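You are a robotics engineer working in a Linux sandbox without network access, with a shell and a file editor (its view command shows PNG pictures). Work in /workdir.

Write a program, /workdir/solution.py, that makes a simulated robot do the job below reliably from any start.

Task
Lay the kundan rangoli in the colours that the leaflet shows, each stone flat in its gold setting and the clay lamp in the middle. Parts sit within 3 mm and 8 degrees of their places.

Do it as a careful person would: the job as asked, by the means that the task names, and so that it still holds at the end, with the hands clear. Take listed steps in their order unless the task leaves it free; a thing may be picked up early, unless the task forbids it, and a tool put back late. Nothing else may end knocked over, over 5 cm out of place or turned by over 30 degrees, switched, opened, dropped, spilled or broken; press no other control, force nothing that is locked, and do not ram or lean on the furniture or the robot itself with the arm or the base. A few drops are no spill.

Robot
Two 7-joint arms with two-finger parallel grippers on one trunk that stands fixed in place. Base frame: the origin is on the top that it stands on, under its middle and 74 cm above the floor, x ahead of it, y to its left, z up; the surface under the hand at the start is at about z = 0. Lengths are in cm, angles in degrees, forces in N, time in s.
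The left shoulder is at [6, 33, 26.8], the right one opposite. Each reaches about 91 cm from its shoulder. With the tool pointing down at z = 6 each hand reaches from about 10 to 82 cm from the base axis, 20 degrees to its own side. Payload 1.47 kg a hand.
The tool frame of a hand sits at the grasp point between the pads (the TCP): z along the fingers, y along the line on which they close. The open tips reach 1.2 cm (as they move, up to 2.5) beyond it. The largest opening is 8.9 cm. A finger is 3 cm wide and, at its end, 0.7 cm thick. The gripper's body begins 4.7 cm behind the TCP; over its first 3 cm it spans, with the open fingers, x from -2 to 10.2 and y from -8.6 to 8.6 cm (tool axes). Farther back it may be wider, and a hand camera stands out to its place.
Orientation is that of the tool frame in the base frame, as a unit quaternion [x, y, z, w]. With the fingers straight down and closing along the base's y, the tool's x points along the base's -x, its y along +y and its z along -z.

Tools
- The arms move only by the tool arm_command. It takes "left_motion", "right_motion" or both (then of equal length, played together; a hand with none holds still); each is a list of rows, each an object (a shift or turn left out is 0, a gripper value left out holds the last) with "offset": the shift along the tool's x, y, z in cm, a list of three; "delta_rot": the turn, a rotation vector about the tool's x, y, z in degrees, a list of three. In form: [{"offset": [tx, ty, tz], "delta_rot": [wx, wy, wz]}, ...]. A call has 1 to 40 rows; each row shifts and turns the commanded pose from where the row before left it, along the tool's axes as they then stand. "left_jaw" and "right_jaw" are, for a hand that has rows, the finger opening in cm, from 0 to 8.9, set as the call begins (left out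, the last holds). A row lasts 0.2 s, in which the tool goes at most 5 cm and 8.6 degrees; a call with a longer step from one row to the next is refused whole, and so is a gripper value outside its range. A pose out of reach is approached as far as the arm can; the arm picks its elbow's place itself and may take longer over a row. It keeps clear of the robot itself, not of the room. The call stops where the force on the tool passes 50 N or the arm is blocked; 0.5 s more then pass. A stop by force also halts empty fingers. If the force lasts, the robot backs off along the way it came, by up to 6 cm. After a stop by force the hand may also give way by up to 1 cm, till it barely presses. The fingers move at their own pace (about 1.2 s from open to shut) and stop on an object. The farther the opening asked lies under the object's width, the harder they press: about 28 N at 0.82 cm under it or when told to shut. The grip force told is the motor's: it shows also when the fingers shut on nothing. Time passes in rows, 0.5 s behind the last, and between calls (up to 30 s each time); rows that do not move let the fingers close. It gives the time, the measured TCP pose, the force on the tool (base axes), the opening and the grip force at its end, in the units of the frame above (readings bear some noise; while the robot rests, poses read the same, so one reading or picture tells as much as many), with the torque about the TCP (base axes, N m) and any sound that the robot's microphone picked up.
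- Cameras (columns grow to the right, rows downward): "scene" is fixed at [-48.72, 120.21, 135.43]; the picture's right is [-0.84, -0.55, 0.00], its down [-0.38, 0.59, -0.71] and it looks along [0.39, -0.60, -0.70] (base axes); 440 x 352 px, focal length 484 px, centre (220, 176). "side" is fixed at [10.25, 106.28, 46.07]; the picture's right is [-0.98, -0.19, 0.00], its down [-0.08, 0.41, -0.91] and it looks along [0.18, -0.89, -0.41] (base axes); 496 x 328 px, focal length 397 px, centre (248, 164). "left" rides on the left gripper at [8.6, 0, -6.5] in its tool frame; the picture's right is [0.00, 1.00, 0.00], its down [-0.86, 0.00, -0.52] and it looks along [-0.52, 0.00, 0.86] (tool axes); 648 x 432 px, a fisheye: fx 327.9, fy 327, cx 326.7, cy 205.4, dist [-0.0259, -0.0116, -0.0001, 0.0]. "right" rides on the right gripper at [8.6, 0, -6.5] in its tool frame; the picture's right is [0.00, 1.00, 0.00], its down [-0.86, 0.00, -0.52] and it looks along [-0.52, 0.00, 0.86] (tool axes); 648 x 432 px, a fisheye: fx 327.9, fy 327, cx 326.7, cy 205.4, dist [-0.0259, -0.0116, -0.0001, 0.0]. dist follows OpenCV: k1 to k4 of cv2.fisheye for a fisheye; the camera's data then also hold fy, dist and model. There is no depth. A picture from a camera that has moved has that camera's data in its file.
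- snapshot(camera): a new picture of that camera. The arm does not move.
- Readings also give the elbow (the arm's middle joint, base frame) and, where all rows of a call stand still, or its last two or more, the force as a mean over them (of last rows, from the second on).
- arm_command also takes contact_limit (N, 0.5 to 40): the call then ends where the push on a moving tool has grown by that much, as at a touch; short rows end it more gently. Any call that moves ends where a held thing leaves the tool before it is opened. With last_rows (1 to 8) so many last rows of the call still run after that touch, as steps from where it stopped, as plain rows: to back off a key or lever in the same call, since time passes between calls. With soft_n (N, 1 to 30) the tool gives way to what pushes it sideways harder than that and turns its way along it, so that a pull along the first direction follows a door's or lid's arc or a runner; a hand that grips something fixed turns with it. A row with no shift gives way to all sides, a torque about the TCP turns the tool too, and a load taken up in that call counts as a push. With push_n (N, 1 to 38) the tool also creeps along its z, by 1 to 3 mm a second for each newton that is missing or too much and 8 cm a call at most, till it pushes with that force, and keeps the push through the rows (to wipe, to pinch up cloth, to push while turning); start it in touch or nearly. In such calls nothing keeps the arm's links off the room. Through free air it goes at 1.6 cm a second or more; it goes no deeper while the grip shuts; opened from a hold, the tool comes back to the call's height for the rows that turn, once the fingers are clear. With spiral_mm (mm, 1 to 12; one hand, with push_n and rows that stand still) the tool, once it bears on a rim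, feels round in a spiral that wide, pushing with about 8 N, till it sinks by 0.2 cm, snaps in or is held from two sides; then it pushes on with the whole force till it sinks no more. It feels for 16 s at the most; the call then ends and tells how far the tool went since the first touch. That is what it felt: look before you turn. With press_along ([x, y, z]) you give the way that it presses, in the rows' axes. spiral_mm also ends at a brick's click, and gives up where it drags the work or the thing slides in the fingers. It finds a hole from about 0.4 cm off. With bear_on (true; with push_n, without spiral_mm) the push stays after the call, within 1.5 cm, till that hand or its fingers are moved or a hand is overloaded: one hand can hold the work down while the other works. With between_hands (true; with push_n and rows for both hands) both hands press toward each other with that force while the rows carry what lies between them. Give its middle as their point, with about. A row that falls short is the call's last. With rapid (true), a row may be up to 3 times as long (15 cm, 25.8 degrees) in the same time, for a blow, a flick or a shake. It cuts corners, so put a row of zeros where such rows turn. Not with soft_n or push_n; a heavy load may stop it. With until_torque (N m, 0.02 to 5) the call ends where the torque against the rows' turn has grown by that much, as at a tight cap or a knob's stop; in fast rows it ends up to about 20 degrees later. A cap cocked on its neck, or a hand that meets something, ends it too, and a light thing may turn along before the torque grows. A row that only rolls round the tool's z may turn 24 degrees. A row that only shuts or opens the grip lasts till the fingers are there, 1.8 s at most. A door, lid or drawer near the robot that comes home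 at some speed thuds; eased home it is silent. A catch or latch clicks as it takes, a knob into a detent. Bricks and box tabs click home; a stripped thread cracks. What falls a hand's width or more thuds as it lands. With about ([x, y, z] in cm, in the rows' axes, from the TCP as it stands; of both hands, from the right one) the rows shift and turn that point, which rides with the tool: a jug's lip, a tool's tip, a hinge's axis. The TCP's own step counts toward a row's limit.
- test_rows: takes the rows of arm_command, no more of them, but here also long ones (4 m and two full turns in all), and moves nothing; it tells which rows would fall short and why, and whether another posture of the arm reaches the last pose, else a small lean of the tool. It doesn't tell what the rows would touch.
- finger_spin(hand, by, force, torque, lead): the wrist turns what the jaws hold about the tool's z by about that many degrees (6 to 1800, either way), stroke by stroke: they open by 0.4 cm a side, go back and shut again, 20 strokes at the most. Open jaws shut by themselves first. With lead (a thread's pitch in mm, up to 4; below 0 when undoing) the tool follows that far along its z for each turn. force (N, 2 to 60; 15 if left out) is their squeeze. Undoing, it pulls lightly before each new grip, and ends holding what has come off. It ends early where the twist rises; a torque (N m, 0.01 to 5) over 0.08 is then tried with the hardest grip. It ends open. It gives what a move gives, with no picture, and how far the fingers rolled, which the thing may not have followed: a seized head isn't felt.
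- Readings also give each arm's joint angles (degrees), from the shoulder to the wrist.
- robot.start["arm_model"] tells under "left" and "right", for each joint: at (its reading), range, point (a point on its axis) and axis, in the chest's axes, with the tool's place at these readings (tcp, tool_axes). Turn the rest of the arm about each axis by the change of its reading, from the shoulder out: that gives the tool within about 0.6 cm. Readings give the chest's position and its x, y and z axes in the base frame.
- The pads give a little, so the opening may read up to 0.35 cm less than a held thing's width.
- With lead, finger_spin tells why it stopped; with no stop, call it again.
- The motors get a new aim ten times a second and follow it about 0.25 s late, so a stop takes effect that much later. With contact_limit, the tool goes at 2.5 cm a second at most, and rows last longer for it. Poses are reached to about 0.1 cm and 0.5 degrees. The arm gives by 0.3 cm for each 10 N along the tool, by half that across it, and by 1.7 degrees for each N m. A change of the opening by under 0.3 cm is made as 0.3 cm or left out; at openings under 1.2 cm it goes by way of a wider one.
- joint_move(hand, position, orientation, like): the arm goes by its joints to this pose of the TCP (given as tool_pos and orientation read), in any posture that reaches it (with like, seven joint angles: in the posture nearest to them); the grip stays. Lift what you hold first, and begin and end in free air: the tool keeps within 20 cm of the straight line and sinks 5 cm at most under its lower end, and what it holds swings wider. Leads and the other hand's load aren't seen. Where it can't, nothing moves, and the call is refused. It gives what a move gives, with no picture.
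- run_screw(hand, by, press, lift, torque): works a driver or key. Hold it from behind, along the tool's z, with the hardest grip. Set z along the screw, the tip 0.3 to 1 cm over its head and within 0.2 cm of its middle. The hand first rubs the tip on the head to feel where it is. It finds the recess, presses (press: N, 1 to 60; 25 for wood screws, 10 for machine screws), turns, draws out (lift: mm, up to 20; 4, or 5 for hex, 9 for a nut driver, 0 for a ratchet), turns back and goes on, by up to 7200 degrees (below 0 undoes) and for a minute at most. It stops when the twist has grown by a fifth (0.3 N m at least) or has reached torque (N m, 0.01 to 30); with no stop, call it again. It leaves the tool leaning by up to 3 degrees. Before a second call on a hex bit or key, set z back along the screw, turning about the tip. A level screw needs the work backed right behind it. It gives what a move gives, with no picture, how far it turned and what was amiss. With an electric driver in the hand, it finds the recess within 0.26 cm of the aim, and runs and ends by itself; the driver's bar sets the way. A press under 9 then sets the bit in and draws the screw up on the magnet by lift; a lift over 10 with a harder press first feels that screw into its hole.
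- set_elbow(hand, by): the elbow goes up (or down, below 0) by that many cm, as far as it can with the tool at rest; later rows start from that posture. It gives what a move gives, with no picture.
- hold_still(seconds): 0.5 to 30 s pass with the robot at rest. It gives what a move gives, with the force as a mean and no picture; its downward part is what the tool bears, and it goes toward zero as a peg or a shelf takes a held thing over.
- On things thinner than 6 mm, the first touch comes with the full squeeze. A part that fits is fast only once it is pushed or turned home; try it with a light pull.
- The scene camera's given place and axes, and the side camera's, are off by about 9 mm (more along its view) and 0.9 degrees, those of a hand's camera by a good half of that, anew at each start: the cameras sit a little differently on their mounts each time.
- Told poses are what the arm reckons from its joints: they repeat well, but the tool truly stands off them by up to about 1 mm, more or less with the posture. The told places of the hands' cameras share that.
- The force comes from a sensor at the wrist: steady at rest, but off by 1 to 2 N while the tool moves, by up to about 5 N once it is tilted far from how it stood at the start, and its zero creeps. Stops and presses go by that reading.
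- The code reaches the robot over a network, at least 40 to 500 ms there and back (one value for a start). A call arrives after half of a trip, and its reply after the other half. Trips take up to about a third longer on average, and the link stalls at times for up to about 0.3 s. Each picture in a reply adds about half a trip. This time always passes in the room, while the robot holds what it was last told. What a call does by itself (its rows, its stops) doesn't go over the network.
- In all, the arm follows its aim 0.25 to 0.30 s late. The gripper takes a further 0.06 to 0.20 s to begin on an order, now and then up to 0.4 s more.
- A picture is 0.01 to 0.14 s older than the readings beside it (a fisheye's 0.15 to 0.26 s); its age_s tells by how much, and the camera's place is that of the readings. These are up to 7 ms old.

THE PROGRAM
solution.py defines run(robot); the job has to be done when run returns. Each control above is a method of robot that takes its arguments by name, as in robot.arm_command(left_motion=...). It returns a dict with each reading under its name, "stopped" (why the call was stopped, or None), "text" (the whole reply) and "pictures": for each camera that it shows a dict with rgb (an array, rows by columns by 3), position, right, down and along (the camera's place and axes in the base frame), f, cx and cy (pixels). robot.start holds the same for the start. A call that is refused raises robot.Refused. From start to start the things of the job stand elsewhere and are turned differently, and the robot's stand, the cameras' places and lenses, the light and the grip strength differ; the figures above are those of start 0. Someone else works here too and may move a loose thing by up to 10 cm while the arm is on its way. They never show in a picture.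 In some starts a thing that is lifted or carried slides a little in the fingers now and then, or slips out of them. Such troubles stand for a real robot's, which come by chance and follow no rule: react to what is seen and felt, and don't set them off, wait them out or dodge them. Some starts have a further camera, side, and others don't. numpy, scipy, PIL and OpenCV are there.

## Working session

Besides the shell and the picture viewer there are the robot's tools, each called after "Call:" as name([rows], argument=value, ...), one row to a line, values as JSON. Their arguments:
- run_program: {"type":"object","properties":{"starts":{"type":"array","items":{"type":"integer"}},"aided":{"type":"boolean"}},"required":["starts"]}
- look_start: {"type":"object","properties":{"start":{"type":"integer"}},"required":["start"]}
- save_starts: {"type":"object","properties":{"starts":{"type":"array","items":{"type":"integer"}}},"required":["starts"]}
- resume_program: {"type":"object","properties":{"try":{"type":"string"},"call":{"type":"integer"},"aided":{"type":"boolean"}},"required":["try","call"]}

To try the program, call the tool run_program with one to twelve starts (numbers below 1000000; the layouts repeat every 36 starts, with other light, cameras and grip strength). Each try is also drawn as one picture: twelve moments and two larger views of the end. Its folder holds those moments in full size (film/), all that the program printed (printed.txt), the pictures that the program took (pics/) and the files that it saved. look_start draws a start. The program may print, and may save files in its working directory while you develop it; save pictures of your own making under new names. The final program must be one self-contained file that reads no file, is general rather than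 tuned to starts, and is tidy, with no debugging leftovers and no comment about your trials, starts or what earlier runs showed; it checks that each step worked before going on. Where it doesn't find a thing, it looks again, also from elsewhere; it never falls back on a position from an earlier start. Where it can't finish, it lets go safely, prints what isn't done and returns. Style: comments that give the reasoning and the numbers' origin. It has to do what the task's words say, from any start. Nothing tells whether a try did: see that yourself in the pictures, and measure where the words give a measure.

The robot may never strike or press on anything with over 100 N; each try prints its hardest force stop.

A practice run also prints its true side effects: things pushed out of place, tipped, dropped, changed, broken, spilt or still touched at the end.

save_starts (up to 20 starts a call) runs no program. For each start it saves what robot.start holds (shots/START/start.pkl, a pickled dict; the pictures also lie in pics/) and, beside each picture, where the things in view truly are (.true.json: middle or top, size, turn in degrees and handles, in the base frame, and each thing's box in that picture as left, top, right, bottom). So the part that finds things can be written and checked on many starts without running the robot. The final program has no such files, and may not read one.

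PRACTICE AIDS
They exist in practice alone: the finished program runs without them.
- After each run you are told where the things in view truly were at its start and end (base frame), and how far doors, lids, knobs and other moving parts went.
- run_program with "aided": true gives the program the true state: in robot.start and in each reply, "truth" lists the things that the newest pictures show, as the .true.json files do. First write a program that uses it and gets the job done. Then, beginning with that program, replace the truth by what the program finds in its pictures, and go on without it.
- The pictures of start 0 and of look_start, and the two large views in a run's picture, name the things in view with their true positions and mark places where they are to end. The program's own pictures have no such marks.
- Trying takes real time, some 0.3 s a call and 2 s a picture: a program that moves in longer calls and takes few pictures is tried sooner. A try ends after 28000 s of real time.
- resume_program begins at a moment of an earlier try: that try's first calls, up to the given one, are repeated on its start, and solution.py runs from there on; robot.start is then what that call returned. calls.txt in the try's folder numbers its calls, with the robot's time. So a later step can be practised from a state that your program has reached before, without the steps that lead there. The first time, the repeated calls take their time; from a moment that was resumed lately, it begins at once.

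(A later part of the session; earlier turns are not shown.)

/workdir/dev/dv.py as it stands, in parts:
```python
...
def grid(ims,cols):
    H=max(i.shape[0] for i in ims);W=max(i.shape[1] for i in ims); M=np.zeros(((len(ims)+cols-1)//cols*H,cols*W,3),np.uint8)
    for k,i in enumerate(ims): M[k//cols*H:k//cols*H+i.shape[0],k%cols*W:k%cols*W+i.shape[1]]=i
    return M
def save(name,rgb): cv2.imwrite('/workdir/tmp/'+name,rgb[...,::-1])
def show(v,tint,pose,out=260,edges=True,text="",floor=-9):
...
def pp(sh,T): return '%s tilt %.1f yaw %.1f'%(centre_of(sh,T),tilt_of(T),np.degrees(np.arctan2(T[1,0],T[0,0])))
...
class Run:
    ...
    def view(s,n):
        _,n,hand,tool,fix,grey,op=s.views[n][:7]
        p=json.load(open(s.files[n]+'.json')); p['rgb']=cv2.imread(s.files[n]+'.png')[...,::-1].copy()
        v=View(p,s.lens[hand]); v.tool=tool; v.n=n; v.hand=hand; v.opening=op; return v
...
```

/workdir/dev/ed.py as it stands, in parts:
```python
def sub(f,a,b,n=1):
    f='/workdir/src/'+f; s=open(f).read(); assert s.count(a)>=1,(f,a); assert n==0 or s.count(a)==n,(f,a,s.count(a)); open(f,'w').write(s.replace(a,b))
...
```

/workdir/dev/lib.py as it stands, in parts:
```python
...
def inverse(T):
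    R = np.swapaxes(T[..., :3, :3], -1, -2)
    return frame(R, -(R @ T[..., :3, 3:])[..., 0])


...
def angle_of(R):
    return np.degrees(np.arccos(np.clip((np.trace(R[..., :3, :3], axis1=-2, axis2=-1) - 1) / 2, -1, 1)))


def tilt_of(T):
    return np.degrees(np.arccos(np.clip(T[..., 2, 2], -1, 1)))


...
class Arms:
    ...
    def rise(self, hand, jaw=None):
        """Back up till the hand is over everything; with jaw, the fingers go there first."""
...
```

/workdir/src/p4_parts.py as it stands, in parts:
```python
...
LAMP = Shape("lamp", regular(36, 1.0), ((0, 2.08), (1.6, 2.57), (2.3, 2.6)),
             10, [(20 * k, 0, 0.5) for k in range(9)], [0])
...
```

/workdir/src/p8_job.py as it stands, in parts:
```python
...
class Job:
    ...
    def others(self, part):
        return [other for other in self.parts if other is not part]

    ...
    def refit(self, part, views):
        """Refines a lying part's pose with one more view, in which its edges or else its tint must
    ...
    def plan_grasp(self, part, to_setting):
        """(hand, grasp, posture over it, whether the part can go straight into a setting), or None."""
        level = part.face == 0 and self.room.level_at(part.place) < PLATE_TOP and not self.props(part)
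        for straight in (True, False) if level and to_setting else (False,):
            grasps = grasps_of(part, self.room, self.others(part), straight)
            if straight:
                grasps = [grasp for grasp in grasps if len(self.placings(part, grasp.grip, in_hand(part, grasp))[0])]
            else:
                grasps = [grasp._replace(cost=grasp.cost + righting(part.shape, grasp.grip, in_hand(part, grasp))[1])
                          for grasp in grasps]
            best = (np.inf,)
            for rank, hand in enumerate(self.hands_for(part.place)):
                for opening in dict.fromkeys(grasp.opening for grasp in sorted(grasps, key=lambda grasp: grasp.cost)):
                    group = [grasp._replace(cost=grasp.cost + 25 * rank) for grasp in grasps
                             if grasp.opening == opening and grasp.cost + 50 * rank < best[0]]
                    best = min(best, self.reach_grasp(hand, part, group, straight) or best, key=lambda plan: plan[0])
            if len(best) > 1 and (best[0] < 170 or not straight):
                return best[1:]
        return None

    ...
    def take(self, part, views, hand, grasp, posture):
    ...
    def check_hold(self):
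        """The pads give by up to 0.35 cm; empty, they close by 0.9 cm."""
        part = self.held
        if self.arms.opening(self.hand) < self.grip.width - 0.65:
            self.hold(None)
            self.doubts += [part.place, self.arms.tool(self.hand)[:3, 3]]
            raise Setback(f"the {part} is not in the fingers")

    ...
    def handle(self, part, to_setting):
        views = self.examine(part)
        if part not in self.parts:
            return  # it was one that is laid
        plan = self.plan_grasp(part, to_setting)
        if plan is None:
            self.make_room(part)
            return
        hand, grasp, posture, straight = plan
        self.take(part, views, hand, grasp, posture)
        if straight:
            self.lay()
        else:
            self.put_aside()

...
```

```bash
cd /workdir && sed -n 272,365p src/p8_job.py
```

```text
            best = (np.inf,)
            for rank, hand in enumerate(self.hands_for(part.place)):
                for opening in dict.fromkeys(grasp.opening for grasp in sorted(grasps, key=lambda grasp: grasp.cost)):
                    group = [grasp._replace(cost=grasp.cost + 25 * rank) for grasp in grasps
                             if grasp.opening == opening and grasp.cost + 50 * rank < best[0]]
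                    best = min(best, self.reach_grasp(hand, part, group, straight) or best, key=lambda plan: plan[0])
            if len(best) > 1 and (best[0] < 170 or not straight):
                return best[1:]
        return None

    def reach_grasp(self, hand, part, grasps, straight):
        """The best of some grasps with one opening for this hand, as (cost, *plan), or None."""
        while grasps:
            space = self.arms.space(hand, grasps[0].opening)
            chains = space.way_down(np.array([grasp.tool for grasp in grasps]))
            # After a setback, the next grasp is a different one.
            costs = np.array([grasp.cost + 150 * sum(angle_of(inverse(tool) @ grasp.tool) < 12 for tool in part.failed)
                              for grasp in grasps]) + self.arms.rng.random(len(grasps)) * 15 * part.setbacks
            best = self.arms.posture_for(hand, chains, costs, space)
            if best is None:
                return None
            grasp = grasps.pop(best[1])
            if not straight or self.plan_placing(hand, part, grasp.grip, in_hand(part, grasp), best[2]):
                return best[0], hand, grasp, best[2], straight
        return None

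    def take(self, part, views, hand, grasp, posture):
        arms = self.arms
        on_part = inverse(part.pose) @ grasp.tool
        views = views if hand == self.hand else []
        self.hand = hand
        arms.travel(hand, posture)
        views.append(arms.look(hand))
        self.note(views[-1])
        if part not in self.parts or part.pose is None:
            raise Setback(f"the {part} is no longer where it was")
        self.refit(part, views)
        goal = part.pose @ on_part
        if hand_room(goal[None], [grasp.opening], self.room, self.others(part))[1] < 0:
            raise Setback("something has come to lie in the fingers' way")
        part.failed.append(goal)
        if arms.space(hand, grasp.opening).of_arm(follow(hand, arms.joints(hand), goal)[0]) < -1.0:
            raise Setback("the arm's posture leaves no room to go down")
        _, near, _ = arms.space(hand, grasp.opening).way_down(goal)
        stopped = arms.command(hand, rows_between(views[-1].tool, near, 0.45) + [STILL] + rows_between(near, goal, 0.4),
                               grasp.opening, contact_limit=6)
        views.append(arms.look(hand))
        if stopped or np.linalg.norm(views[-1].tool[:3, 3] - goal[:3, 3]) > 0.3:
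            part.pose = None
            raise Setback(f"the fingers did not get down to the {part}")
        part.failed.clear()
        self.refit(part, views)
        self.parts = self.others(part)
        self.hold(part, grasp.grip, squared_up(grasp.grip, inverse(views[-1].tool) @ part.pose))
        # 0.9 cm under the part's width gives the full squeeze, and shows if it is lost.
        arms.rise(hand, grasp.grip.width - 0.9)
        self.check_hold()

    def push(self, part):
        """Pushes a part toward open ground, and tells whether there was a way to."""
        arms = self.arms
        tools, shifts, costs = pushes_of(part, self.room, self.others(part))
        for hand in self.hands_for(part.place):
            space = arms.space(hand, SHUT)
            chains = np.concatenate([space.way_down(tools), shifted(tools, shifts)[:, None]], 1)
            best = arms.posture_for(hand, chains, costs + arms.rng.random(len(costs)) * 15 * part.setbacks, space)
            if best:
                self.hand = hand
                arms.rise(hand, SHUT)
                arms.travel(hand, best[2])
                part.pose, part.seen_from = None, 40.0
                _, near, begin, end = chains[best[1]]
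                if any(arms.line(hand, goal, stride=0.4, contact_limit=5) for goal in (near, begin)):
                    raise Setback(f"the fingers did not get down beside the {part}")
                arms.line(hand, end, stride=0.3, contact_limit=12)
                part.place = part.place + arms.tool(hand)[:3, 3] - begin[:3, 3]
                return True
        return False

    def hold(self, part, grip=None, gripped=None):
        self.held, self.grip, self.gripped = part, grip, gripped
        self.arms.load[self.hand] = part and load_of(part.shape, gripped)

    def check_hold(self):
        """The pads give by up to 0.35 cm; empty, they close by 0.9 cm."""
        part = self.held
        if self.arms.opening(self.hand) < self.grip.width - 0.65:
            self.hold(None)
            self.doubts += [part.place, self.arms.tool(self.hand)[:3, 3]]
            raise Setback(f"the {part} is not in the fingers")

    def look_at_held(self):
        """A view, and how far it shows the held part from where it was gripped.
```

```bash
cd /workdir && cat src/p7_grasp.py src/p6_arms.py
```

```text
# ---------------------------------------------------------------------------------------------
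# Grasps. The fingers close on a pair of parallel faces, which squares the part up. Pinched by
# its corners, a glossy stone would shoot out.
# ---------------------------------------------------------------------------------------------
class Part:
    def __init__(self, tint, place, seen_from):
        self.tint, self.shape = tint, SHAPE_OF[tint]
        self.place, self.seen_from = place, seen_from  # its middle, and from how far that was taken
        self.pose = None     # once it is measured closely
        self.face = None     # the one it lies level on; 0 is its underside
        self.setting = None  # once it is laid
        self.sightings = 1
        self.setbacks = 0
        self.failed = []     # tool poses of the grasps that the fingers did not get to

    def __str__(self):
        return f"{self.tint} {self.shape.name}"

    def lies_at(self, pose, face):
        self.pose, self.face, self.place, self.seen_from = pose, face, centre_of(self.shape, pose), 0.0

    def may_show_as(self, tint, place):
        """Whether a sighting may be this part: the lamp and shaded sides show false tints."""
        if tint == self.tint or (self.shape is LAMP and tint in ("orange", "yellow", "red")):
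            return np.linalg.norm(place - self.place) < 2.8
        return self.pose is not None and not self.setting and self.distance(place) < 0.2

    def distance(self, P):
        """At most the distance to points; an unmeasured part counts as a cylinder round its place."""
        if self.pose is None:
            return to_cylinder(P, self.place[:2], self.shape.radius + 0.3, self.place[2] + 1.7)
        planes = self.shape.planes @ inverse(self.pose)
        return (P @ planes[:, :3].T + planes[:, 3]).max(-1)


class Setting:
    def __init__(self, shape, radius, direction, tint):
        self.shape, self.tint, self.direction = shape, tint, direction
        # The poses on the plate in which a part sits in it.
        self.seats = frame(turn("z", direction)) @ frame(shape.turns[::2 if shape is LAMP else 1], [radius, 0, 0])


def hand_room(tools, openings, room, others):
    """How far the hand is from the ground and from other parts, at each of the tool poses."""
    ground, parts = np.full(len(tools), 9.0), np.full(len(tools), 9.0)
    for opening in openings:
        shape = np.vstack([np.pad(finger_points(opening), ((0, 0), (0, 1))), body_balls(opening)])
        P, r = carry(tools, shape[:, :3]), shape[:, 3]
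        ground = np.minimum(ground, (room.to_ground(P) - 1.15 * r).min(-1))
        for part in others:
            near = np.linalg.norm(P - part.place, axis=-1) - r < part.shape.radius + 2.5
            distances = np.full(near.shape, 9.0)
            distances[near] = part.distance(P[near])
            parts = np.minimum(parts, (distances - r).min(-1))
    return ground, parts


def squared_up(grip, held):
    """A part's pose in the tool's frame once the fingers have closed on it."""
    across, middle = held[:3, :3] @ grip.across, carry(held, grip.patch).mean(0)
    spin = Rotation.align_vectors([[0, np.sign(across[1]), 0]], [across])[0].as_matrix()
    return frame(spin, middle * [1, 0, 1] - spin @ middle) @ held


SPARE = 0.55  # between each pad and the part on the way down
Grasp = namedtuple("Grasp", "tool opening grip cost")


def grasps_of(part, room, others, straight):
    """Ways to take a part without touching anything else. With straight, only those from which it
    can go into a setting: nearly upright, and with the finger tips higher than the rims."""
    pitches = (0, -8, 8, -16, 16) if straight else np.arange(-40, 57, 8)
    depths = (0.7, 0.25, 0.05, -0.2) if straight else (0.9, 0.55, 0.25, 0, -0.2, -0.4, -0.6, -0.9)
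    choices = (1, -1), pitches, (0, -0.9, 0.9), depths
    side, pitch, offset, depth = np.array(list(product(*choices))).T
    least = 0.05 if room.level_at(part.place) == PLATE_TOP else 0.15  # the rims cover little of the plate
    found = []
    for grip in part.shape.grips:
        normal, middle = part.pose[:3, :3] @ grip.across, carry(part.pose, grip.patch).mean(0)
        slope = np.degrees(np.arcsin(np.clip(normal[2], -1, 1)))
        # The fingers may close up to 24 degrees off the faces' normal: the part gives way.
        for give in (0,) if straight else (0, -12, 12, -24, 24):
            roll = slope + give
            if abs(roll) > 37:
                continue
            across = np.append(unit(normal[:2]) * np.cos(np.radians(roll)), np.sin(np.radians(roll)))
            down = unit(across * across[2] - UP)
            opening = 2 * np.abs((carry(part.pose, part.shape.corners) - middle) @ across).max() + 2 * SPARE
            R = np.stack([np.cross(across, down), across, down], 1) @ turn("z", 90 - 90 * side) @ turn("y", pitch)
            tools = frame(R, middle + R[..., 0] * offset[:, None] + R[..., 2] * (depth - tip_reach(grip.width))[:, None])
            held = inverse(tools) @ part.pose
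            P = carry(held, grip.patch)
            covered = np.mean((np.abs(P[..., 0]) < FINGER_WIDTH / 2) & (P[..., 2] < tip_reach(grip.width)), -1)
            tips = carry(inverse(held), finger_points(grip.width))[..., 2].min(-1)
            ground, parts = hand_room(tools, (opening, grip.width), room, others)
            good = (covered > 0.35) & (tips > RIM_HEIGHT + 0.15) if straight else covered > 0.2
            costs = (np.abs(pitch) * (0.8 if straight else 0.15) + 0.2 * abs(roll) + 0.9 * abs(give) + 5 * np.abs(offset)
                     + 40 * (1 - covered) + 300 * np.maximum(0.4 - covered, 0)
                     + 25 * np.maximum(0.8 - parts, 0) + 25 * np.maximum(0.5 - ground, 0))
            costs = np.where(good & (ground > least) & (parts > 0.15), costs, np.inf)
            # The best depth of each is enough.
            best = np.arange(0, len(costs), len(depths)) + costs.reshape(-1, len(depths)).argmin(1)
            found += [Grasp(tools[k], round(opening, 1), grip, costs[k]) for k in best if costs[k] < np.inf]
    return found


SHUT, PUSH = 0.2, 5.0  # the opening for a push, and its length


def pushes_of(part, room, others):
    """Ways to push a part along level ground with the back of a shut finger: the tool poses to
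    begin at, the shifts from there, and their costs."""
    choices = range(0, 360, 15), (90, -90), range(-40, 57, 8), (0, -0.5, 0.5)
    direction, side, pitch, offset = np.array(list(product(*choices))).T
    ahead, across, _ = np.moveaxis(turn("z", direction), -1, 0)
    corners = carry(part.pose, part.shape.corners)
    tools = pointing_down(np.zeros(3), direction + side, pitch)
    tips = carry(tools, finger_points(SHUT))
    lowest = tips[..., 2].min(1, keepdims=True)
    pushing = np.maximum(lowest + 1.3 - tips[..., 2], 0)[..., None]  # what is as low as a stone's wall
    behind = ((corners - part.place) @ ahead.T).min(0) - 1.0 - SPARE
    places = part.place + behind[:, None] * ahead + offset[:, None] * across - (tips * pushing).sum(1) / pushing.sum(1)
    tools[:, :3, 3] = np.hstack([places[:, :2], corners[:, 2].min() + 0.35 - lowest])
    shifts, good = PUSH * ahead, np.ones(len(tools), bool)
    for share in np.linspace(0, 1, 4):
        ground, parts = hand_room(shifted(tools, share * shifts), [SHUT], room, others)
        body = corners + share * shifts[:, None]
        clear = np.min([room.to_ground(body).min(1) + 0.15, *(other.distance(body).min(1) + 0.15 for other in others)], 0)
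        good &= (ground > 0.15) & (parts > 0.15) & (clear > 0)
    ends = part.place + shifts
    good &= [room.on_table(end - [3, -3, 0]) for end in ends]
    # The hand fits best ahead of the columns, and 9 cm or more from them and the leaflet.
    space = np.min([to_columns(ends), room.to_leaflet(ends), room.to_walls(ends), ends[:, 0] / 2 + 3], 0)
    costs = 30 * np.maximum(9 - space, 0) + 0.3 * np.abs(pitch) + 15 * np.abs(offset)
    return tools[good], shifts[good], costs[good]


def in_hand(part, grasp):
    return squared_up(grasp.grip, inverse(grasp.tool) @ part.pose)


PITCHES, ROLLS = np.mgrid[-40:57:4, -42:43:6].reshape(2, -1)
LEANS = pointing_down(np.zeros(3)) @ frame(turn("x", ROLLS) @ turn("y", PITCHES))
RELEASE = 1.2  # by how much the fingers open to let go


def righting(shape, grip, held):
    """How to lean the tool to put a held part down so that it ends more upright, and a cost.

    By where its weight lies, a stone let go within 58 degrees of upright falls onto its underside,
    and one within 20 degrees of edgewise rolls onto a wall. A stone on its crown cannot be turned
    upright at once, so it is laid on a wall first."""
    downs = -(LEANS @ held)[:, 2, :3]
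    faces = np.swapaxes(shape.turns @ shape.faces.T, 1, 2)
    off = np.degrees(np.arccos(np.clip((faces @ downs.T).max(0), -1, 1)))
    slant = np.maximum(off[0] - 82, 0)
    costs = np.minimum.reduce([off[0] + np.maximum(off[0] - 20, 0) + 10 * np.maximum(off[0] - 46, 0),
                               220 + 2 * slant + 8 * np.maximum(slant - 20, 0) + off[2:].min(0), 450 + 3 * off[1]])
    # The part has to touch down before the hand does, with room left for the fingers to open.
    body = body_balls(grip.width + RELEASE)
    lowest = np.minimum(carry(LEANS, finger_points(grip.width + RELEASE))[..., 2].min(-1),
                        (carry(LEANS, body[:, :3])[..., 2] - body[:, 3]).min(-1) - 0.5)
    lead = lowest - carry(LEANS @ held, shape.corners)[..., 2].min(-1)
    costs += 0.25 * np.abs(PITCHES) + 0.6 * np.abs(ROLLS) + 200 * np.maximum(0.25 - lead, 0)
    return LEANS[costs.argmin(), :3, :3], costs.min()


def load_of(shape, held):
    corners = shape.corners[::len(shape.corners) // 60 + 1]
    return np.pad(carry(held, corners), ((0, 0), (0, 1)), constant_values=0.1)


def slide_in_hand(view, tint, held, spread):
    """How a view shows a held part to differ from its pose in the tool's frame (cm and degrees,
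    along and about the tool's axes), and the fit's score. spread: how freely each may change."""
    shape = SHAPE_OF[tint]

    def change(T):
        now = inverse(view.tool) @ T
        spin = Rotation.from_matrix(now[:3, :3] @ held[:3, :3].T).as_rotvec(degrees=True)
        return np.append(centre_of(shape, now) - centre_of(shape, held), spin)
    pose, score = fit_outline([view], tint, view.tool @ held, lambda T: change(T) / spread, (4, 2.5), PLATE_FLOOR)
    return change(pose), score


# ---------------------------------------------------------------------------------------------
# Moving and looking. One arm works while the other is parked. Between places an arm goes by its
# joints, high over the parts; near them it goes in straight lines and stops at a touch.
# ---------------------------------------------------------------------------------------------
class Setback(Exception):
    """A step did not work; what it was about is looked at afresh."""


TROUBLES = Setback, ValueError, cv2.error  # the latter two from a fit with nothing to go on
CAMERA_AT = np.array([8.6, 0, -6.5])
CAMERA_TILT = 31.2
PARKED = np.array([0.0, -20, 0, 85, 0, 50])  # joints 1 to 6: upright, the hand 50 cm over the table
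SQUEEZE = 0.7  # of the arm's margins may be given up where nothing else reaches
STILL = {"offset": [0.0, 0.0, 0.0]}


def rows_between(start, goal, stride):
    """Rows of arm_command for a straight line, with strides of at most that many cm."""
    spin = Rotation.from_matrix(start[:3, :3].T @ goal[:3, :3]).as_rotvec(degrees=True)
    way = start[:3, :3].T @ (goal[:3, 3] - start[:3, 3])
    n = int(min(32, max(np.linalg.norm(way) / stride, np.linalg.norm(spin) / 8) + 1))
    return [{"offset": Rotation.from_rotvec(-k * spin / n, degrees=True).apply(way / n).tolist(),
             "delta_rot": (spin / n).tolist()} for k in range(n)]


class Arms:
    def __init__(self, robot):
        self.robot, self.now = robot, robot.start
        # Until the plate is found, a room straight ahead keeps the hands off the table's far half.
        self.room = Room(frame(p=[30, 0, PLATE_TOP]))
        self.lens = {hand: Lens() for hand in HANDS}
        self.mounts = {hand: [] for hand in HANDS}
        self.load = {hand: None for hand in HANDS}  # balls round what a hand holds
        self.parked = set()
        self.rng = np.random.default_rng(0)

    def tool(self, hand):
        return frame(Rotation.from_quat(self.now[hand + "_orientation"]).as_matrix(), self.now[hand + "_tool_pos"])

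    def joints(self, hand):
        return np.array(self.now[hand + "_joint angles"])

    def opening(self, hand):
        return self.now[hand + "_grip_width"]

    def space(self, hand, opening=None, load=None):
        """For plans, the other arm is taken as parked: it will be before this one moves."""
        other = other_than(hand)
        other_q = self.joints(other) if other in self.parked else np.append(PARKED, 0)
        return Space(self.room, hand, other_q, opening or self.opening(hand), self.load[hand] if load is None else load)

    def command(self, hand, rows, jaw=None, **options):
        """Returns whether the call was stopped."""
        if jaw is not None:
            options[hand + "_jaw"] = float(np.clip(jaw, 0, WIDEST))
        try:
            self.now = self.robot.arm_command(**{hand + "_motion": rows}, **options)
        except self.robot.Refused as refusal:
            raise Setback(f"a move was refused: {refusal}") from None
        self.parked.discard(hand)
        return self.now["stopped"] is not None

    def line(self, hand, goal, start=None, stride=2.5, jaw=None, **options):
        start = self.tool(hand) if start is None else start
        return self.command(hand, rows_between(start, goal, stride), jaw, **options)

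    def rise(self, hand, jaw=None):
        """Back up till the hand is over everything; with jaw, the fingers go there first."""
        space, rows = self.space(hand, jaw), [STILL] * 6 * (jaw is not None)
        for held_back in range(4):
            tool = start = self.tool(hand)
            if held_back:
                # Right at a column the robot refuses even to go up, but not to go outward.
                column = SHOULDER * [1, -np.sign(tool[1, 3]), 0]
                start = shifted(tool, unit((tool[:3, 3] - column) * [1, 1, 0]) + 0.7 * UP)
                rows = rows_between(tool, start, 0.5)
            far, near, _ = space.way_down(start)
            if far[2, 3] - tool[2, 3] > 0.5:
                rows = rows + rows_between(start, near, 0.6) + rows_between(near, far, 2.0)
            if not rows or self.command(hand, rows, jaw) or space.headroom(self.tool(hand)) > 0:
                return

    def travel(self, hand, goal):
        """To a posture by the joints, with the other arm out of the way."""
        self.park(other_than(hand))
        self.by_joints(hand, goal)

    def by_joints(self, hand, goal):
        self.rise(hand)
        space = Space(self.room, hand, self.joints(other_than(hand)), self.opening(hand), self.load[hand])
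        path = space.route(self.joints(hand), goal, self.rng)
        if path is None:
            raise Setback("no free way for the arm")
        self.parked.discard(hand)
        for q in path:
            self.swing(hand, q)

    def swing(self, hand, q, splits=4):
        """One straight move in joint space. The robot refuses those that swing the tool far out or
        down, or goes to another posture instead; their parts keep to the same checked way."""
        start = self.joints(hand)
        way = tool_pose(hand, np.linspace(start, q, 12))
        places = way[:, :3, 3]
        bow = gaps(places, 0, np.linspace(places[0], places[-1], 30), 0).max()
        sag = places[[0, -1], 2].min() - places[:, 2].min()
        if splits == 0 or (bow < 15 and sag < 3.5):
            try:
                self.now = self.robot.joint_move(
                    hand=hand, position=places[-1].tolist(), like=q.tolist(),
                    orientation=Rotation.from_matrix(way[-1, :3, :3]).as_quat().tolist())
                if np.linalg.norm(self.tool(hand)[:3, 3] - places[-1]) > 1.0:
                    raise Setback(f"the arm did not arrive: {self.now['stopped']}")
                return
            except self.robot.Refused as refusal:
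                if splits == 0:
                    raise Setback(f"a move was refused: {refusal}") from None
        for part in ((start + q) / 2, q):
            self.swing(hand, part, splits - 1)

    def park(self, hand):
        if hand not in self.parked:
            self.by_joints(hand, np.append(PARKED, np.clip(self.joints(hand)[6], -160, 160)))
            self.parked.add(hand)

    def posture_for(self, hand, chains, costs, space, start=None):
        """The best of some chains (n, k, 4, 4) of tool poses: the first is reached by the joints,
        the others follow in straight lines. Returns (cost, index, first posture), or None."""
        start = self.joints(hand) if start is None else start
        usable = np.flatnonzero((space.headroom(chains[:, 0]) > 0.3) & (space.of_hand(chains).min(-1) > 0))
        q, index = postures(hand, chains[usable, 0], 8)
        index = usable[index]
        total = costs[index] + awkwardness(q) + 0.12 * effort(start, q)
        order, best = np.argsort(total)[:4000], None
        for batch in (order[i:i + 80] for i in range(0, len(order), 80)):
            if best and best[0] < total[batch[0]]:
                break
            end = q[batch]
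            free = np.minimum(space.of_arm(end), joint_slack(end) - 5)
            for k in range(1, chains.shape[1]):
                if free.max() > -SQUEEZE:
                    end, miss = follow(hand, end, chains[index[batch], k])
                    free = np.minimum.reduce([free, space.of_arm(end), joint_slack(end) - 5, 5 - 30 * miss])
            score = np.where(free > -SQUEEZE, total[batch] + 5 * np.maximum(2.5 - free, 0) + 100 * np.maximum(-free, 0), np.inf)
            if score.min() < (best[0] if best else np.inf):
                best = score.min(), index[batch[score.argmin()]], q[batch[score.argmin()]]
        return best

    def look(self, hand):
        """A view from where the hand is. Its tool is the tool's pose, worked out from the camera's:
        that is told without noise."""
        time.sleep(0.15)  # the picture is up to 0.26 s old, and the arm has only just come to rest
        view = View(self.robot.snapshot(camera=hand)["pictures"][hand], self.lens[hand])
        mounts = self.mounts[hand]
        if len(mounts) < 8:
            mounts.append(inverse(self.tool(hand)) @ view.told)
        mount = np.mean(mounts, 0)
        view.tool = view.told @ inverse(frame(Rotation.from_matrix(mount[:3, :3]).as_matrix(), mount[:3, 3]))
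        return view

    def vantage(self, hand, target, eyes, aside=38):
        """The best posture that has the camera at one of the eyes and the target well in view:
        at most aside degrees off the picture's middle, and clear of the fingers in its lower part."""
        eyes = eyes[self.room.in_sight(eyes, target)]
        turns = pointing_down(np.zeros(3), *np.meshgrid(np.arange(0, 360, 20), [-30, -15, 0, 12, 25])).reshape(-1, 4, 4)
        tools = frame(turns[:, :3, :3], eyes[:, None] - turns[:, :3, :3] @ CAMERA_AT).reshape(-1, 4, 4)
        x, y, z = (carry(inverse(tools), target[None])[:, 0] - CAMERA_AT).T
        down = np.degrees(np.arctan2(-x, z)) - CAMERA_TILT
        side = np.degrees(np.arctan2(np.abs(y), np.hypot(x, z)))
        good = (side < aside) & (down > -min(aside, 21)) & (down < 4)
        costs = (side + 180 - tilt_of(tools)) / 8
        return self.posture_for(hand, tools[good, None], costs[good], self.space(hand))

    def look_at(self, hand, target, eyes, aside=38):
        """A view of the target from one of the eyes, or None if the arm reaches none of them."""
        best = self.vantage(hand, target, eyes, aside)
        if best is None:
            return None
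        self.travel(hand, best[2])
        return self.look(hand)


def eyes_round(target, out, up, directions=range(0, 360, 30)):
    """Places for the camera, out from and up over the target."""
    return target + turn("z", list(directions)) @ [out, 0, up]
```

```bash
cd /workdir && cat dev/dv.py dev/hooks.py dev/ed.py; cat dev/probe_flip.py
```

```text
from lib import *
import pickle,sys
np.set_printoptions(suppress=True,precision=2,linewidth=170)
def grid(ims,cols):
    H=max(i.shape[0] for i in ims);W=max(i.shape[1] for i in ims); M=np.zeros(((len(ims)+cols-1)//cols*H,cols*W,3),np.uint8)
    for k,i in enumerate(ims): M[k//cols*H:k//cols*H+i.shape[0],k%cols*W:k%cols*W+i.shape[1]]=i
    return M
def save(name,rgb): cv2.imwrite('/workdir/tmp/'+name,rgb[...,::-1])
def show(v,tint,pose,out=260,edges=True,text="",floor=-9):
    sh=SHAPE_OF[tint]; c=v.project(centre_of(sh,pose)); h=(sh.radius+.8)*328/np.linalg.norm(centre_of(sh,pose)-v.eye); k=out/(2*h)
    g=np.linspace(-h,h,out); uv=np.stack(np.meshgrid(g,g),-1)+c
    im=cv2.remap(v.picture['rgb'],uv.astype(np.float32),None,cv2.INTER_CUBIC); im=(255*(im/255.)**.75).astype(np.uint8)
    p,px,n=outline_of(v,sh,pose,floor)
    if len(p):
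        o,cl=edge_offsets(v,tint,px,n,2.5)
        for a,b,w in zip(px,px+n*o[:,None],cl):
            cv2.circle(im,tuple(((a-c+h)*k*16).astype(int)),12,(0,255,255),-1,cv2.LINE_AA,4)
            if edges and w>.2: cv2.circle(im,tuple(((b-c+h)*k*16).astype(int)),8,(255,0,255),-1,cv2.LINE_AA,4)
    cv2.putText(im,text,(3,14),0,.45,(255,255,255))
    return im
def old():
    d=pickle.load(open('/workdir/runs/005_start0/data.pkl','rb')); p=np.load('/workdir/tmp/p_005_start0.npy'); L={h:Lens() for h in HANDS}
    L['left'].fix=p[6:16]; L['right'].fix=p[16:26]; L['left'].grey=np.array([1.2,.99,.81]); L['right'].grey=np.array([1.2,.99,.81]); V=[]
    for e in d['log']:
        if e['cam'] in L: v=View(e['rep']['pictures'][e['cam']],L[e['cam']]); v.tag=e['tag']; v.hand=e['cam']; V.append(v)
    return V,L
def pp(sh,T): return '%s tilt %.1f yaw %.1f'%(centre_of(sh,T),tilt_of(T),np.degrees(np.arctan2(T[1,0],T[0,0])))
import json,glob
class Run:
    def __init__(s,name):
        s.dir=glob.glob('/workdir/runs/%s*'%name)[0]; d=pickle.load(open(s.dir+'/log.pkl','rb')); s.log=d['log']; s.plate=d['plate']
        s.room=Room(s.plate); vars(s.room).update(d['room']); s.views={e[1]:e for e in s.log if e[0]=='view'}
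        s.lens={}; fs=sorted((f[:-4] for f in glob.glob(s.dir+'/pics/*.png') if '/000_' not in f),key=lambda f:int(f.split('/')[-1].split('_')[0])); s.files=dict(zip(sorted(s.views)[::-1],fs[::-1]))
        for e in s.views.values(): L=Lens(); L.fix=e[4]; L.grey=e[5]; s.lens[e[2]]=L
    def view(s,n):
        _,n,hand,tool,fix,grey,op=s.views[n][:7]
        p=json.load(open(s.files[n]+'.json')); p['rgb']=cv2.imread(s.files[n]+'.png')[...,::-1].copy()
        v=View(p,s.lens[hand]); v.tool=tool; v.n=n; v.hand=hand; v.opening=op; return v
    def held(s,n): return [e for e in s.log if e[0]=='held' and e[1]==n]


# ================= development hooks (never in the final file) =================
import pickle as _pk, traceback as _tb, functools as _ft
np.set_printoptions(suppress=True, precision=2, linewidth=200)
_S = dict(n=0, clock=0.0, truth=None, t0=time.time(), job=None, log=[], sb=0)
_F = open('log.txt', 'w')
_LIMIT = 900
class _Abort(BaseException): pass
def _p(*a): print('[%4d %4.0f]' % (_S['n'], _S['clock']), *[str(x).replace('\n', ' ') for x in a], flush=True, file=_F)
def _pp(sh, T): return '%s tilt %.1f yaw %.1f' % (centre_of(sh, T), tilt_of(T), np.degrees(np.arctan2(T[1, 0], T[0, 0])))
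class _R:
    def __init__(s, r): s.r = r; s.start = r.start; s.Refused = r.Refused
    def __getattr__(s, k):
        f = getattr(s.r, k)
        def g(**kw):
            _S['n'] += 1
            if _S['n'] > _LIMIT: raise _Abort()
            q0 = _S['job'].arms.joints(kw['hand']) if k == 'joint_move' else None
            try: rep = f(**kw)
            except s.Refused as e:
                _p('    REFUSED', k, str(e)[:50], q0, np.array(kw.get('like', [])).round()); raise
            _S['clock'] = rep.get('clock', _S['clock'])
            if rep.get('truth'): _S['truth'] = rep['truth']
            txt = rep.get('text', '')
            if k in ('arm_command', 'joint_move'):
                h = kw.get('hand') or ('left' if 'left_motion' in kw else 'right')
                extra = [l[:90] for l in txt.splitlines() if any(w in l.lower() for w in ('leant', 'sound', 'thud', 'heard', 'short'))]
                dev = ''
                if k == 'joint_move':
                    q = np.array(rep[h + '_joint angles']); d = np.abs(q - kw['like']).max()
                    dev = 'OFF %.0f %s %s %s' % (d, q0.round(), np.round(kw['like']), q.round()) if d > 10 else ''
                    _S['log'].append(('move', _S['n'], h, q0, np.array(kw['like']), q))
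                if rep['stopped'] or extra or dev or kw.get('contact_limit') or (h + '_jaw') in kw:
                    _p('   ', k, h, 'at', np.array(rep[h + '_tool_pos']), 'w', rep[h + '_grip_width'], 'F', rep[h + '_wrist_force'], 'STOP:' + str(rep['stopped'])[8:70] if rep['stopped'] else '', extra or '', dev)
            return rep
        return g
def _truth(place):
    t = _S['truth']
    if not t: return ''
    t = t['things'] if isinstance(t, dict) else t
    if not t: return ''
    e = min(t, key=lambda e: np.linalg.norm(np.array(e.get('centre', [99] * 3)) - place))
    d = place - np.array(e.get('centre', [99] * 3))
    return 'TRUE d=%s yaw %s tilt %s' % (d, e.get('yaw'), e.get('tilt')) if np.linalg.norm(d) < 2 else ''
def _wrap(owner, name, before=None, after=None):
    f = getattr(owner, name) if owner else globals()[name]
    @_ft.wraps(f)
    def g(*a, **k):
        if before: before(*a, **k)
        c = time.process_time(); r = f(*a, **k)
        if after: after(r, time.process_time() - c, *a, **k)
        return r
    setattr(owner, name, g) if owner else globals().__setitem__(name, g)
def _look(r, dt, s, hand):
    r.n = _S['n']; r.hand = hand; _S['view'] = r
    _S['log'].append(('view', r.n, hand, r.tool, s.lens[hand].fix.copy(), s.lens[hand].grey.copy(), s.opening(hand)))
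    if _S.get('goal') is not None:
        d = _S['goal'][:3, :3].T @ (r.tool[:3, 3] - _S['goal'][:3, 3])
        _p('  touch', r.n, 'height %.2f' % (r.tool[2, 3] - _S['goal'][2, 3]), 'xy', d[:2], 'turn', Rotation.from_matrix(_S['goal'][:3, :3].T @ r.tool[:3, :3]).as_rotvec(degrees=True))
_wrap(Arms, 'look', after=_look)
_wrap(Job, 'lower', before=lambda s, v, g: _S.update(goal=g), after=lambda *a: _S.update(goal=None))
_wrap(Job, 'calibrate_hand', after=lambda r, dt, s, h: _p('calibrated', h, s.arms.lens[h].fix, s.arms.lens[h].grey, 'plate', s.room.plate[:3, 3], 'yaw %.2f' % np.degrees(np.arctan2(s.room.plate[1, 0], s.room.plate[0, 0]))))
_wrap(Job, 'prepare', after=lambda r, dt, s: (_S.update(ready=1), _p('room', np.array(s.room.mat), '%.1f %.1f' % (s.room.right_wall, s.room.front_wall), s.room.leaflet_foot, ''.join(x.tint[0] for x in s.settings)), _p('  parts', len(s.parts), ''.join(sorted(x.tint[0] for x in s.parts))), [_p('  part', x.tint, x.place, x.sightings, '%.0f' % x.seen_from) for x in s.parts]))
_wrap(Job, 'handle', before=lambda s, p, t: _p('== handle', p, p.place, 'setbacks', p.setbacks, 'seen', p.sightings, t))
_wrap(None, 'lying_pose', after=lambda r, dt, vs, tint, near, room, props: (_S['log'].append(('lying', _S['n'], [v.n for v in vs], tint, near, r)), _p('  lying', tint, [v.n for v in vs], None if r[0] is None else _pp(SHAPE_OF[tint], r[0]), 'face', r[1], 'score %.2f' % r[2], 'props %d' % len(props), 'cpu %.1f' % dt, '' if r[0] is None else _truth(centre_of(SHAPE_OF[tint], r[0])))))
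_wrap(Job, 'plan_grasp', after=lambda r, dt, s, p, t: _p('  grasp NONE') if r is None else _p('  grasp', r[0], 'straight' if r[3] else 'ASIDE', 'tool', r[1].tool[:3, 3], 'tilt %.0f' % (180 - tilt_of(r[1].tool)), 'open %.1f' % r[1].opening, 'cost %.0f' % r[1].cost, 'q', r[2].round(), 'cpu %.1f' % dt))
def _fit(r, dt, *a, **k): _S['fit'] = r
_wrap(None, 'fit_outline', after=_fit)
_wrap(Job, 'refit', after=lambda r, dt, s, p, vs: _p('  refit', vs[-1].n, _pp(p.shape, p.pose), 'score %.2f' % _S['fit'][1], _truth(p.place)))
def _held(r, dt, v, tint, held, spread):
    sh = SHAPE_OF[tint]
    _S['log'].append(('held', v.n, tint, held, r[0], r[1]))
    _p('  held', v.n, 'd', r[0][:3], 'pitch %.1f' % r[0][4], 'score %.2f' % r[1], _truth(centre_of(sh, v.tool @ held)))
_wrap(None, 'slide_in_hand', after=_held)
def _seated(r, dt, s, part, v):
    T, sc = _S['fit']; seat = _S['plate'] @ inverse(s.room.plate) @ part.pose
    _S['log'].append(('seat', v.n, part.tint, seat, T, sc))
    _p('  seated' if r else '  DOUBT', v.n, part, part.setting.direction, 'off', T[:3, 3] - seat[:3, 3], 'turn %.1f' % angle_of(inverse(seat) @ T), 'score %.2f' % sc, _truth(part.place))
_wrap(Job, 'looks_seated', after=_seated)
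_wrap(Job, 'check_seat', before=lambda s, p: _p('  check seat', p))
_wrap(Job, 'inspect', before=lambda s: _p('== inspect'))
_wrap(Job, 'find_plate_again', before=lambda s: _p('== find plate again'))
_wrap(Part, '__init__', after=lambda r, dt, s, *a: _S.get('ready') and _p('  new part', s, s.place, '%.0f' % s.seen_from))
_wrap(Job, 'gone', after=lambda r, dt, s, p, v: r and _p('  gone', p, p.place))
def _plate(r, dt, v, plate, *a, **k):
    if _S.get('pv') != v.n: _p('  plate', v.n, None if r is None else r[:3, 3] - plate[:3, 3])
    _S.update(plate=r, pv=v.n)
_wrap(None, 'plate_in_view', after=_plate)
_wrap(Job, 'put_aside', before=lambda s: _p('  put aside'))
_wrap(Job, 'set_down', before=lambda s, g: _p('  set down', _pp(s.held.shape, g @ s.gripped), 'tool', g[:3, 3], 'tilt %.0f' % (180 - tilt_of(g))))
_wrap(Job, 'push', before=lambda s, p: _p('  PUSH', p, p.place), after=lambda r, dt, s, p: _p('  pushed', r, p.place, 'cpu %.1f' % dt))
_wrap(Job, 'search', before=lambda s, t, a: _p('  search', t))
_wrap(Setback, '__init__', before=lambda s, *a: (_S.update(goal=None, sb=_S['sb'] + 1), _p('  !! SETBACK', *a, '(fit %.2f)' % _S.get('fit', (0, 0))[1])))
_wrap(Job, '__init__', after=lambda r, dt, s, robot: _S.update(job=s))
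_run = run
def run(robot):
    import builtins
    globals()['print'] = lambda *a, **k: None if a[:1] == ('Setback:',) else builtins.print(*a, **k)
    try: _run(_R(robot))
    except BaseException: _tb.print_exc(file=__import__('sys').stdout, limit=-4); _tb.print_exc(file=_F)
    j = _S['job']
    _p('END', 'laid', len(j.laid()), 'loose', [(p.tint, p.place) for p in j.parts if not p.setting])
    print('laid', len(j.laid()), 'setbacks', _S['sb'], 'calls', _S['n'], 'real %.0f' % (time.time() - _S['t0']))
    _pk.dump(dict(log=_S['log'], plate=j.room.plate, room=vars(j.room)), open('log.pkl', 'wb'))
def sub(f,a,b,n=1):
    f='/workdir/src/'+f; s=open(f).read(); assert s.count(a)>=1,(f,a); assert n==0 or s.count(a)==n,(f,a,s.count(a)); open(f,'w').write(s.replace(a,b))
def cut(f,a,b,new):
    f='/workdir/src/'+f; s=open(f).read(); i=s.index(a); j=s.index(b,i) if b else len(s); open(f,'w').write(s[:i]+new+s[j:])

import copy as _copy
_righting = righting
def righting(shape, grip, held):
    if _S.get('flip'):
        shape = _copy.copy(shape); shape.faces = shape.faces[[1, 0, *range(2, len(shape.faces))]]
    return _righting(shape, grip, held)

def _work(s):
    s.arms.line("left", pointing_down([28, s.arms.tool("left")[1, 3], 34], 0, 15))
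    s.prepare(); here = np.array([37, s.room.plate[1, 3] + 26, 2]); story = []
    for tint, cycles in (('red', 3), ('green', 3), ('orange', 1), ('pink', 1)):
        at = here
        for target in (1, 0) * cycles:
            _S['flip'] = target == 1; story.append('| %s->%d:' % (tint[0], target))
            for k in range(6):
                if _S['n'] > 700: break
                p = min(s.loose(tint), key=lambda p: np.linalg.norm(p.place - at)); done = []
                def step():
                    _p('== flip', p, p.place, 'to', target)
                    views = s.examine(p); story.append('%.0f/%s' % (tilt_of(p.pose), p.face))
                    if abs(tilt_of(p.pose) - 180 * target) < 30: return done.append(1)
                    plan = s.plan_grasp(p, False)
                    if not plan: return s.make_room(p)
                    s.take(p, views, *plan[:3]); s.put_aside()
                if not s.attempt(step): story.append('!')
                at = p.place
                if done: break
    print(' '.join(story)); s.settings = []
Job.work = _work
```

```bash
cd /workdir/dev && cat > /tmp/e1.py <<'EOF'
from ed import *
sub('p8_job.py','''            costs = np.array([grasp.cost + 150 * sum(angle_of(inverse(tool) @ grasp.tool) < 12 for tool in part.failed)
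                              for grasp in grasps]) + self.arms.rng.random(len(grasps)) * 15 * part.setbacks
''','''            costs = (np.array([grasp.cost + 150 * part.failures(grasp.tool) for grasp in grasps])
                     + self.arms.rng.random(len(grasps)) * 15 * part.setbacks)
''')
sub('p8_job.py','''    def take(self, part, views, hand, grasp, posture):
        arms = self.arms
''','''    def take(self, part, views, hand, grasp, posture, straight):
        arms = self.arms
        part.failed.append(grasp.tool)  # till the part is lifted
''')
sub('p8_job.py','''        part.failed.append(goal)
''','')
sub('p8_job.py','''        part.failed.clear()
        self.refit(part, views)
        self.parts = self.others(part)
''','''        if straight:
            self.refit(part, views)  # from this close it is surest where the part will sit in the hand
        self.parts = self.others(part)
''')
sub('p8_job.py','''        arms.rise(hand, grasp.grip.width - 0.9)
        self.check_hold()
''','''        arms.rise(hand, grasp.grip.width - 0.9)
        self.check_hold()
        part.failed.clear()
''')
sub('p8_job.py','''        self.take(part, views, hand, grasp, posture)
''','''        self.take(part, views, hand, grasp, posture, straight)
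''')
sub('p7_grasp.py','''        self.failed = []     # tool poses of the grasps that the fingers did not get to
''','''        self.failed = []     # tool poses of the grasps that came to nothing
''')
sub('p7_grasp.py','''    def may_show_as(self, tint, place):
''','''    def failures(self, tool):
        """How often a grasp like this one has failed."""
        return sum(angle_of(change) < 12 and np.linalg.norm(change[:3, 3]) < 3
                   for change in (inverse(failed) @ tool for failed in self.failed))

    def may_show_as(self, tint, place):
''')
EOF
cp /tmp/e1.py e1.py && python e1.py && rm e1.py && sed -i 's/\*plan\[:3\]/*plan/' probe_flip.py && cd .. && ./build.sh && cd dev && cat > t_wax.py <<'EOF'
from dv import *
ims=[]
for name in ('023_start37','023_start38','023_start46','023_start55'):
    r=Run(name)
    L=[e for e in r.log if e[0]=='lying' and e[3]=='clay' and e[5][0] is not None]
    e=max(L,key=lambda e:e[5][2]*(tilt_of(e[5][0])<10)); print(name,e[2],pp(LAMP,e[5][0]),e[5][1:])
    for n in e[2][:2]: ims.append(show(r.view(n),'clay',e[5][0],400,False,'%s %d'%(name,n)))
save('a.png',grid(ims,4))
EOF
python t_wax.py
```

```text
023_start37 [505, 508] [ 61.17 -20.09   1.25] tilt 0.1 yaw 44.2 (0, np.float64(0.5308601006365595))
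023_start38 [59, 61] [ 46.04 -31.02   2.11] tilt 0.1 yaw -29.3 (0, np.float64(0.9119775076442139))
023_start46 [47, 49] [ 41.1  -38.76   1.26] tilt 0.2 yaw -79.7 (0, np.float64(0.7199925185802483))
023_start55 [48, 50, 52] [ 38.07 -21.87   2.12] tilt 0.1 yaw 11.4 (0, np.float64(0.7575929587681494))
```

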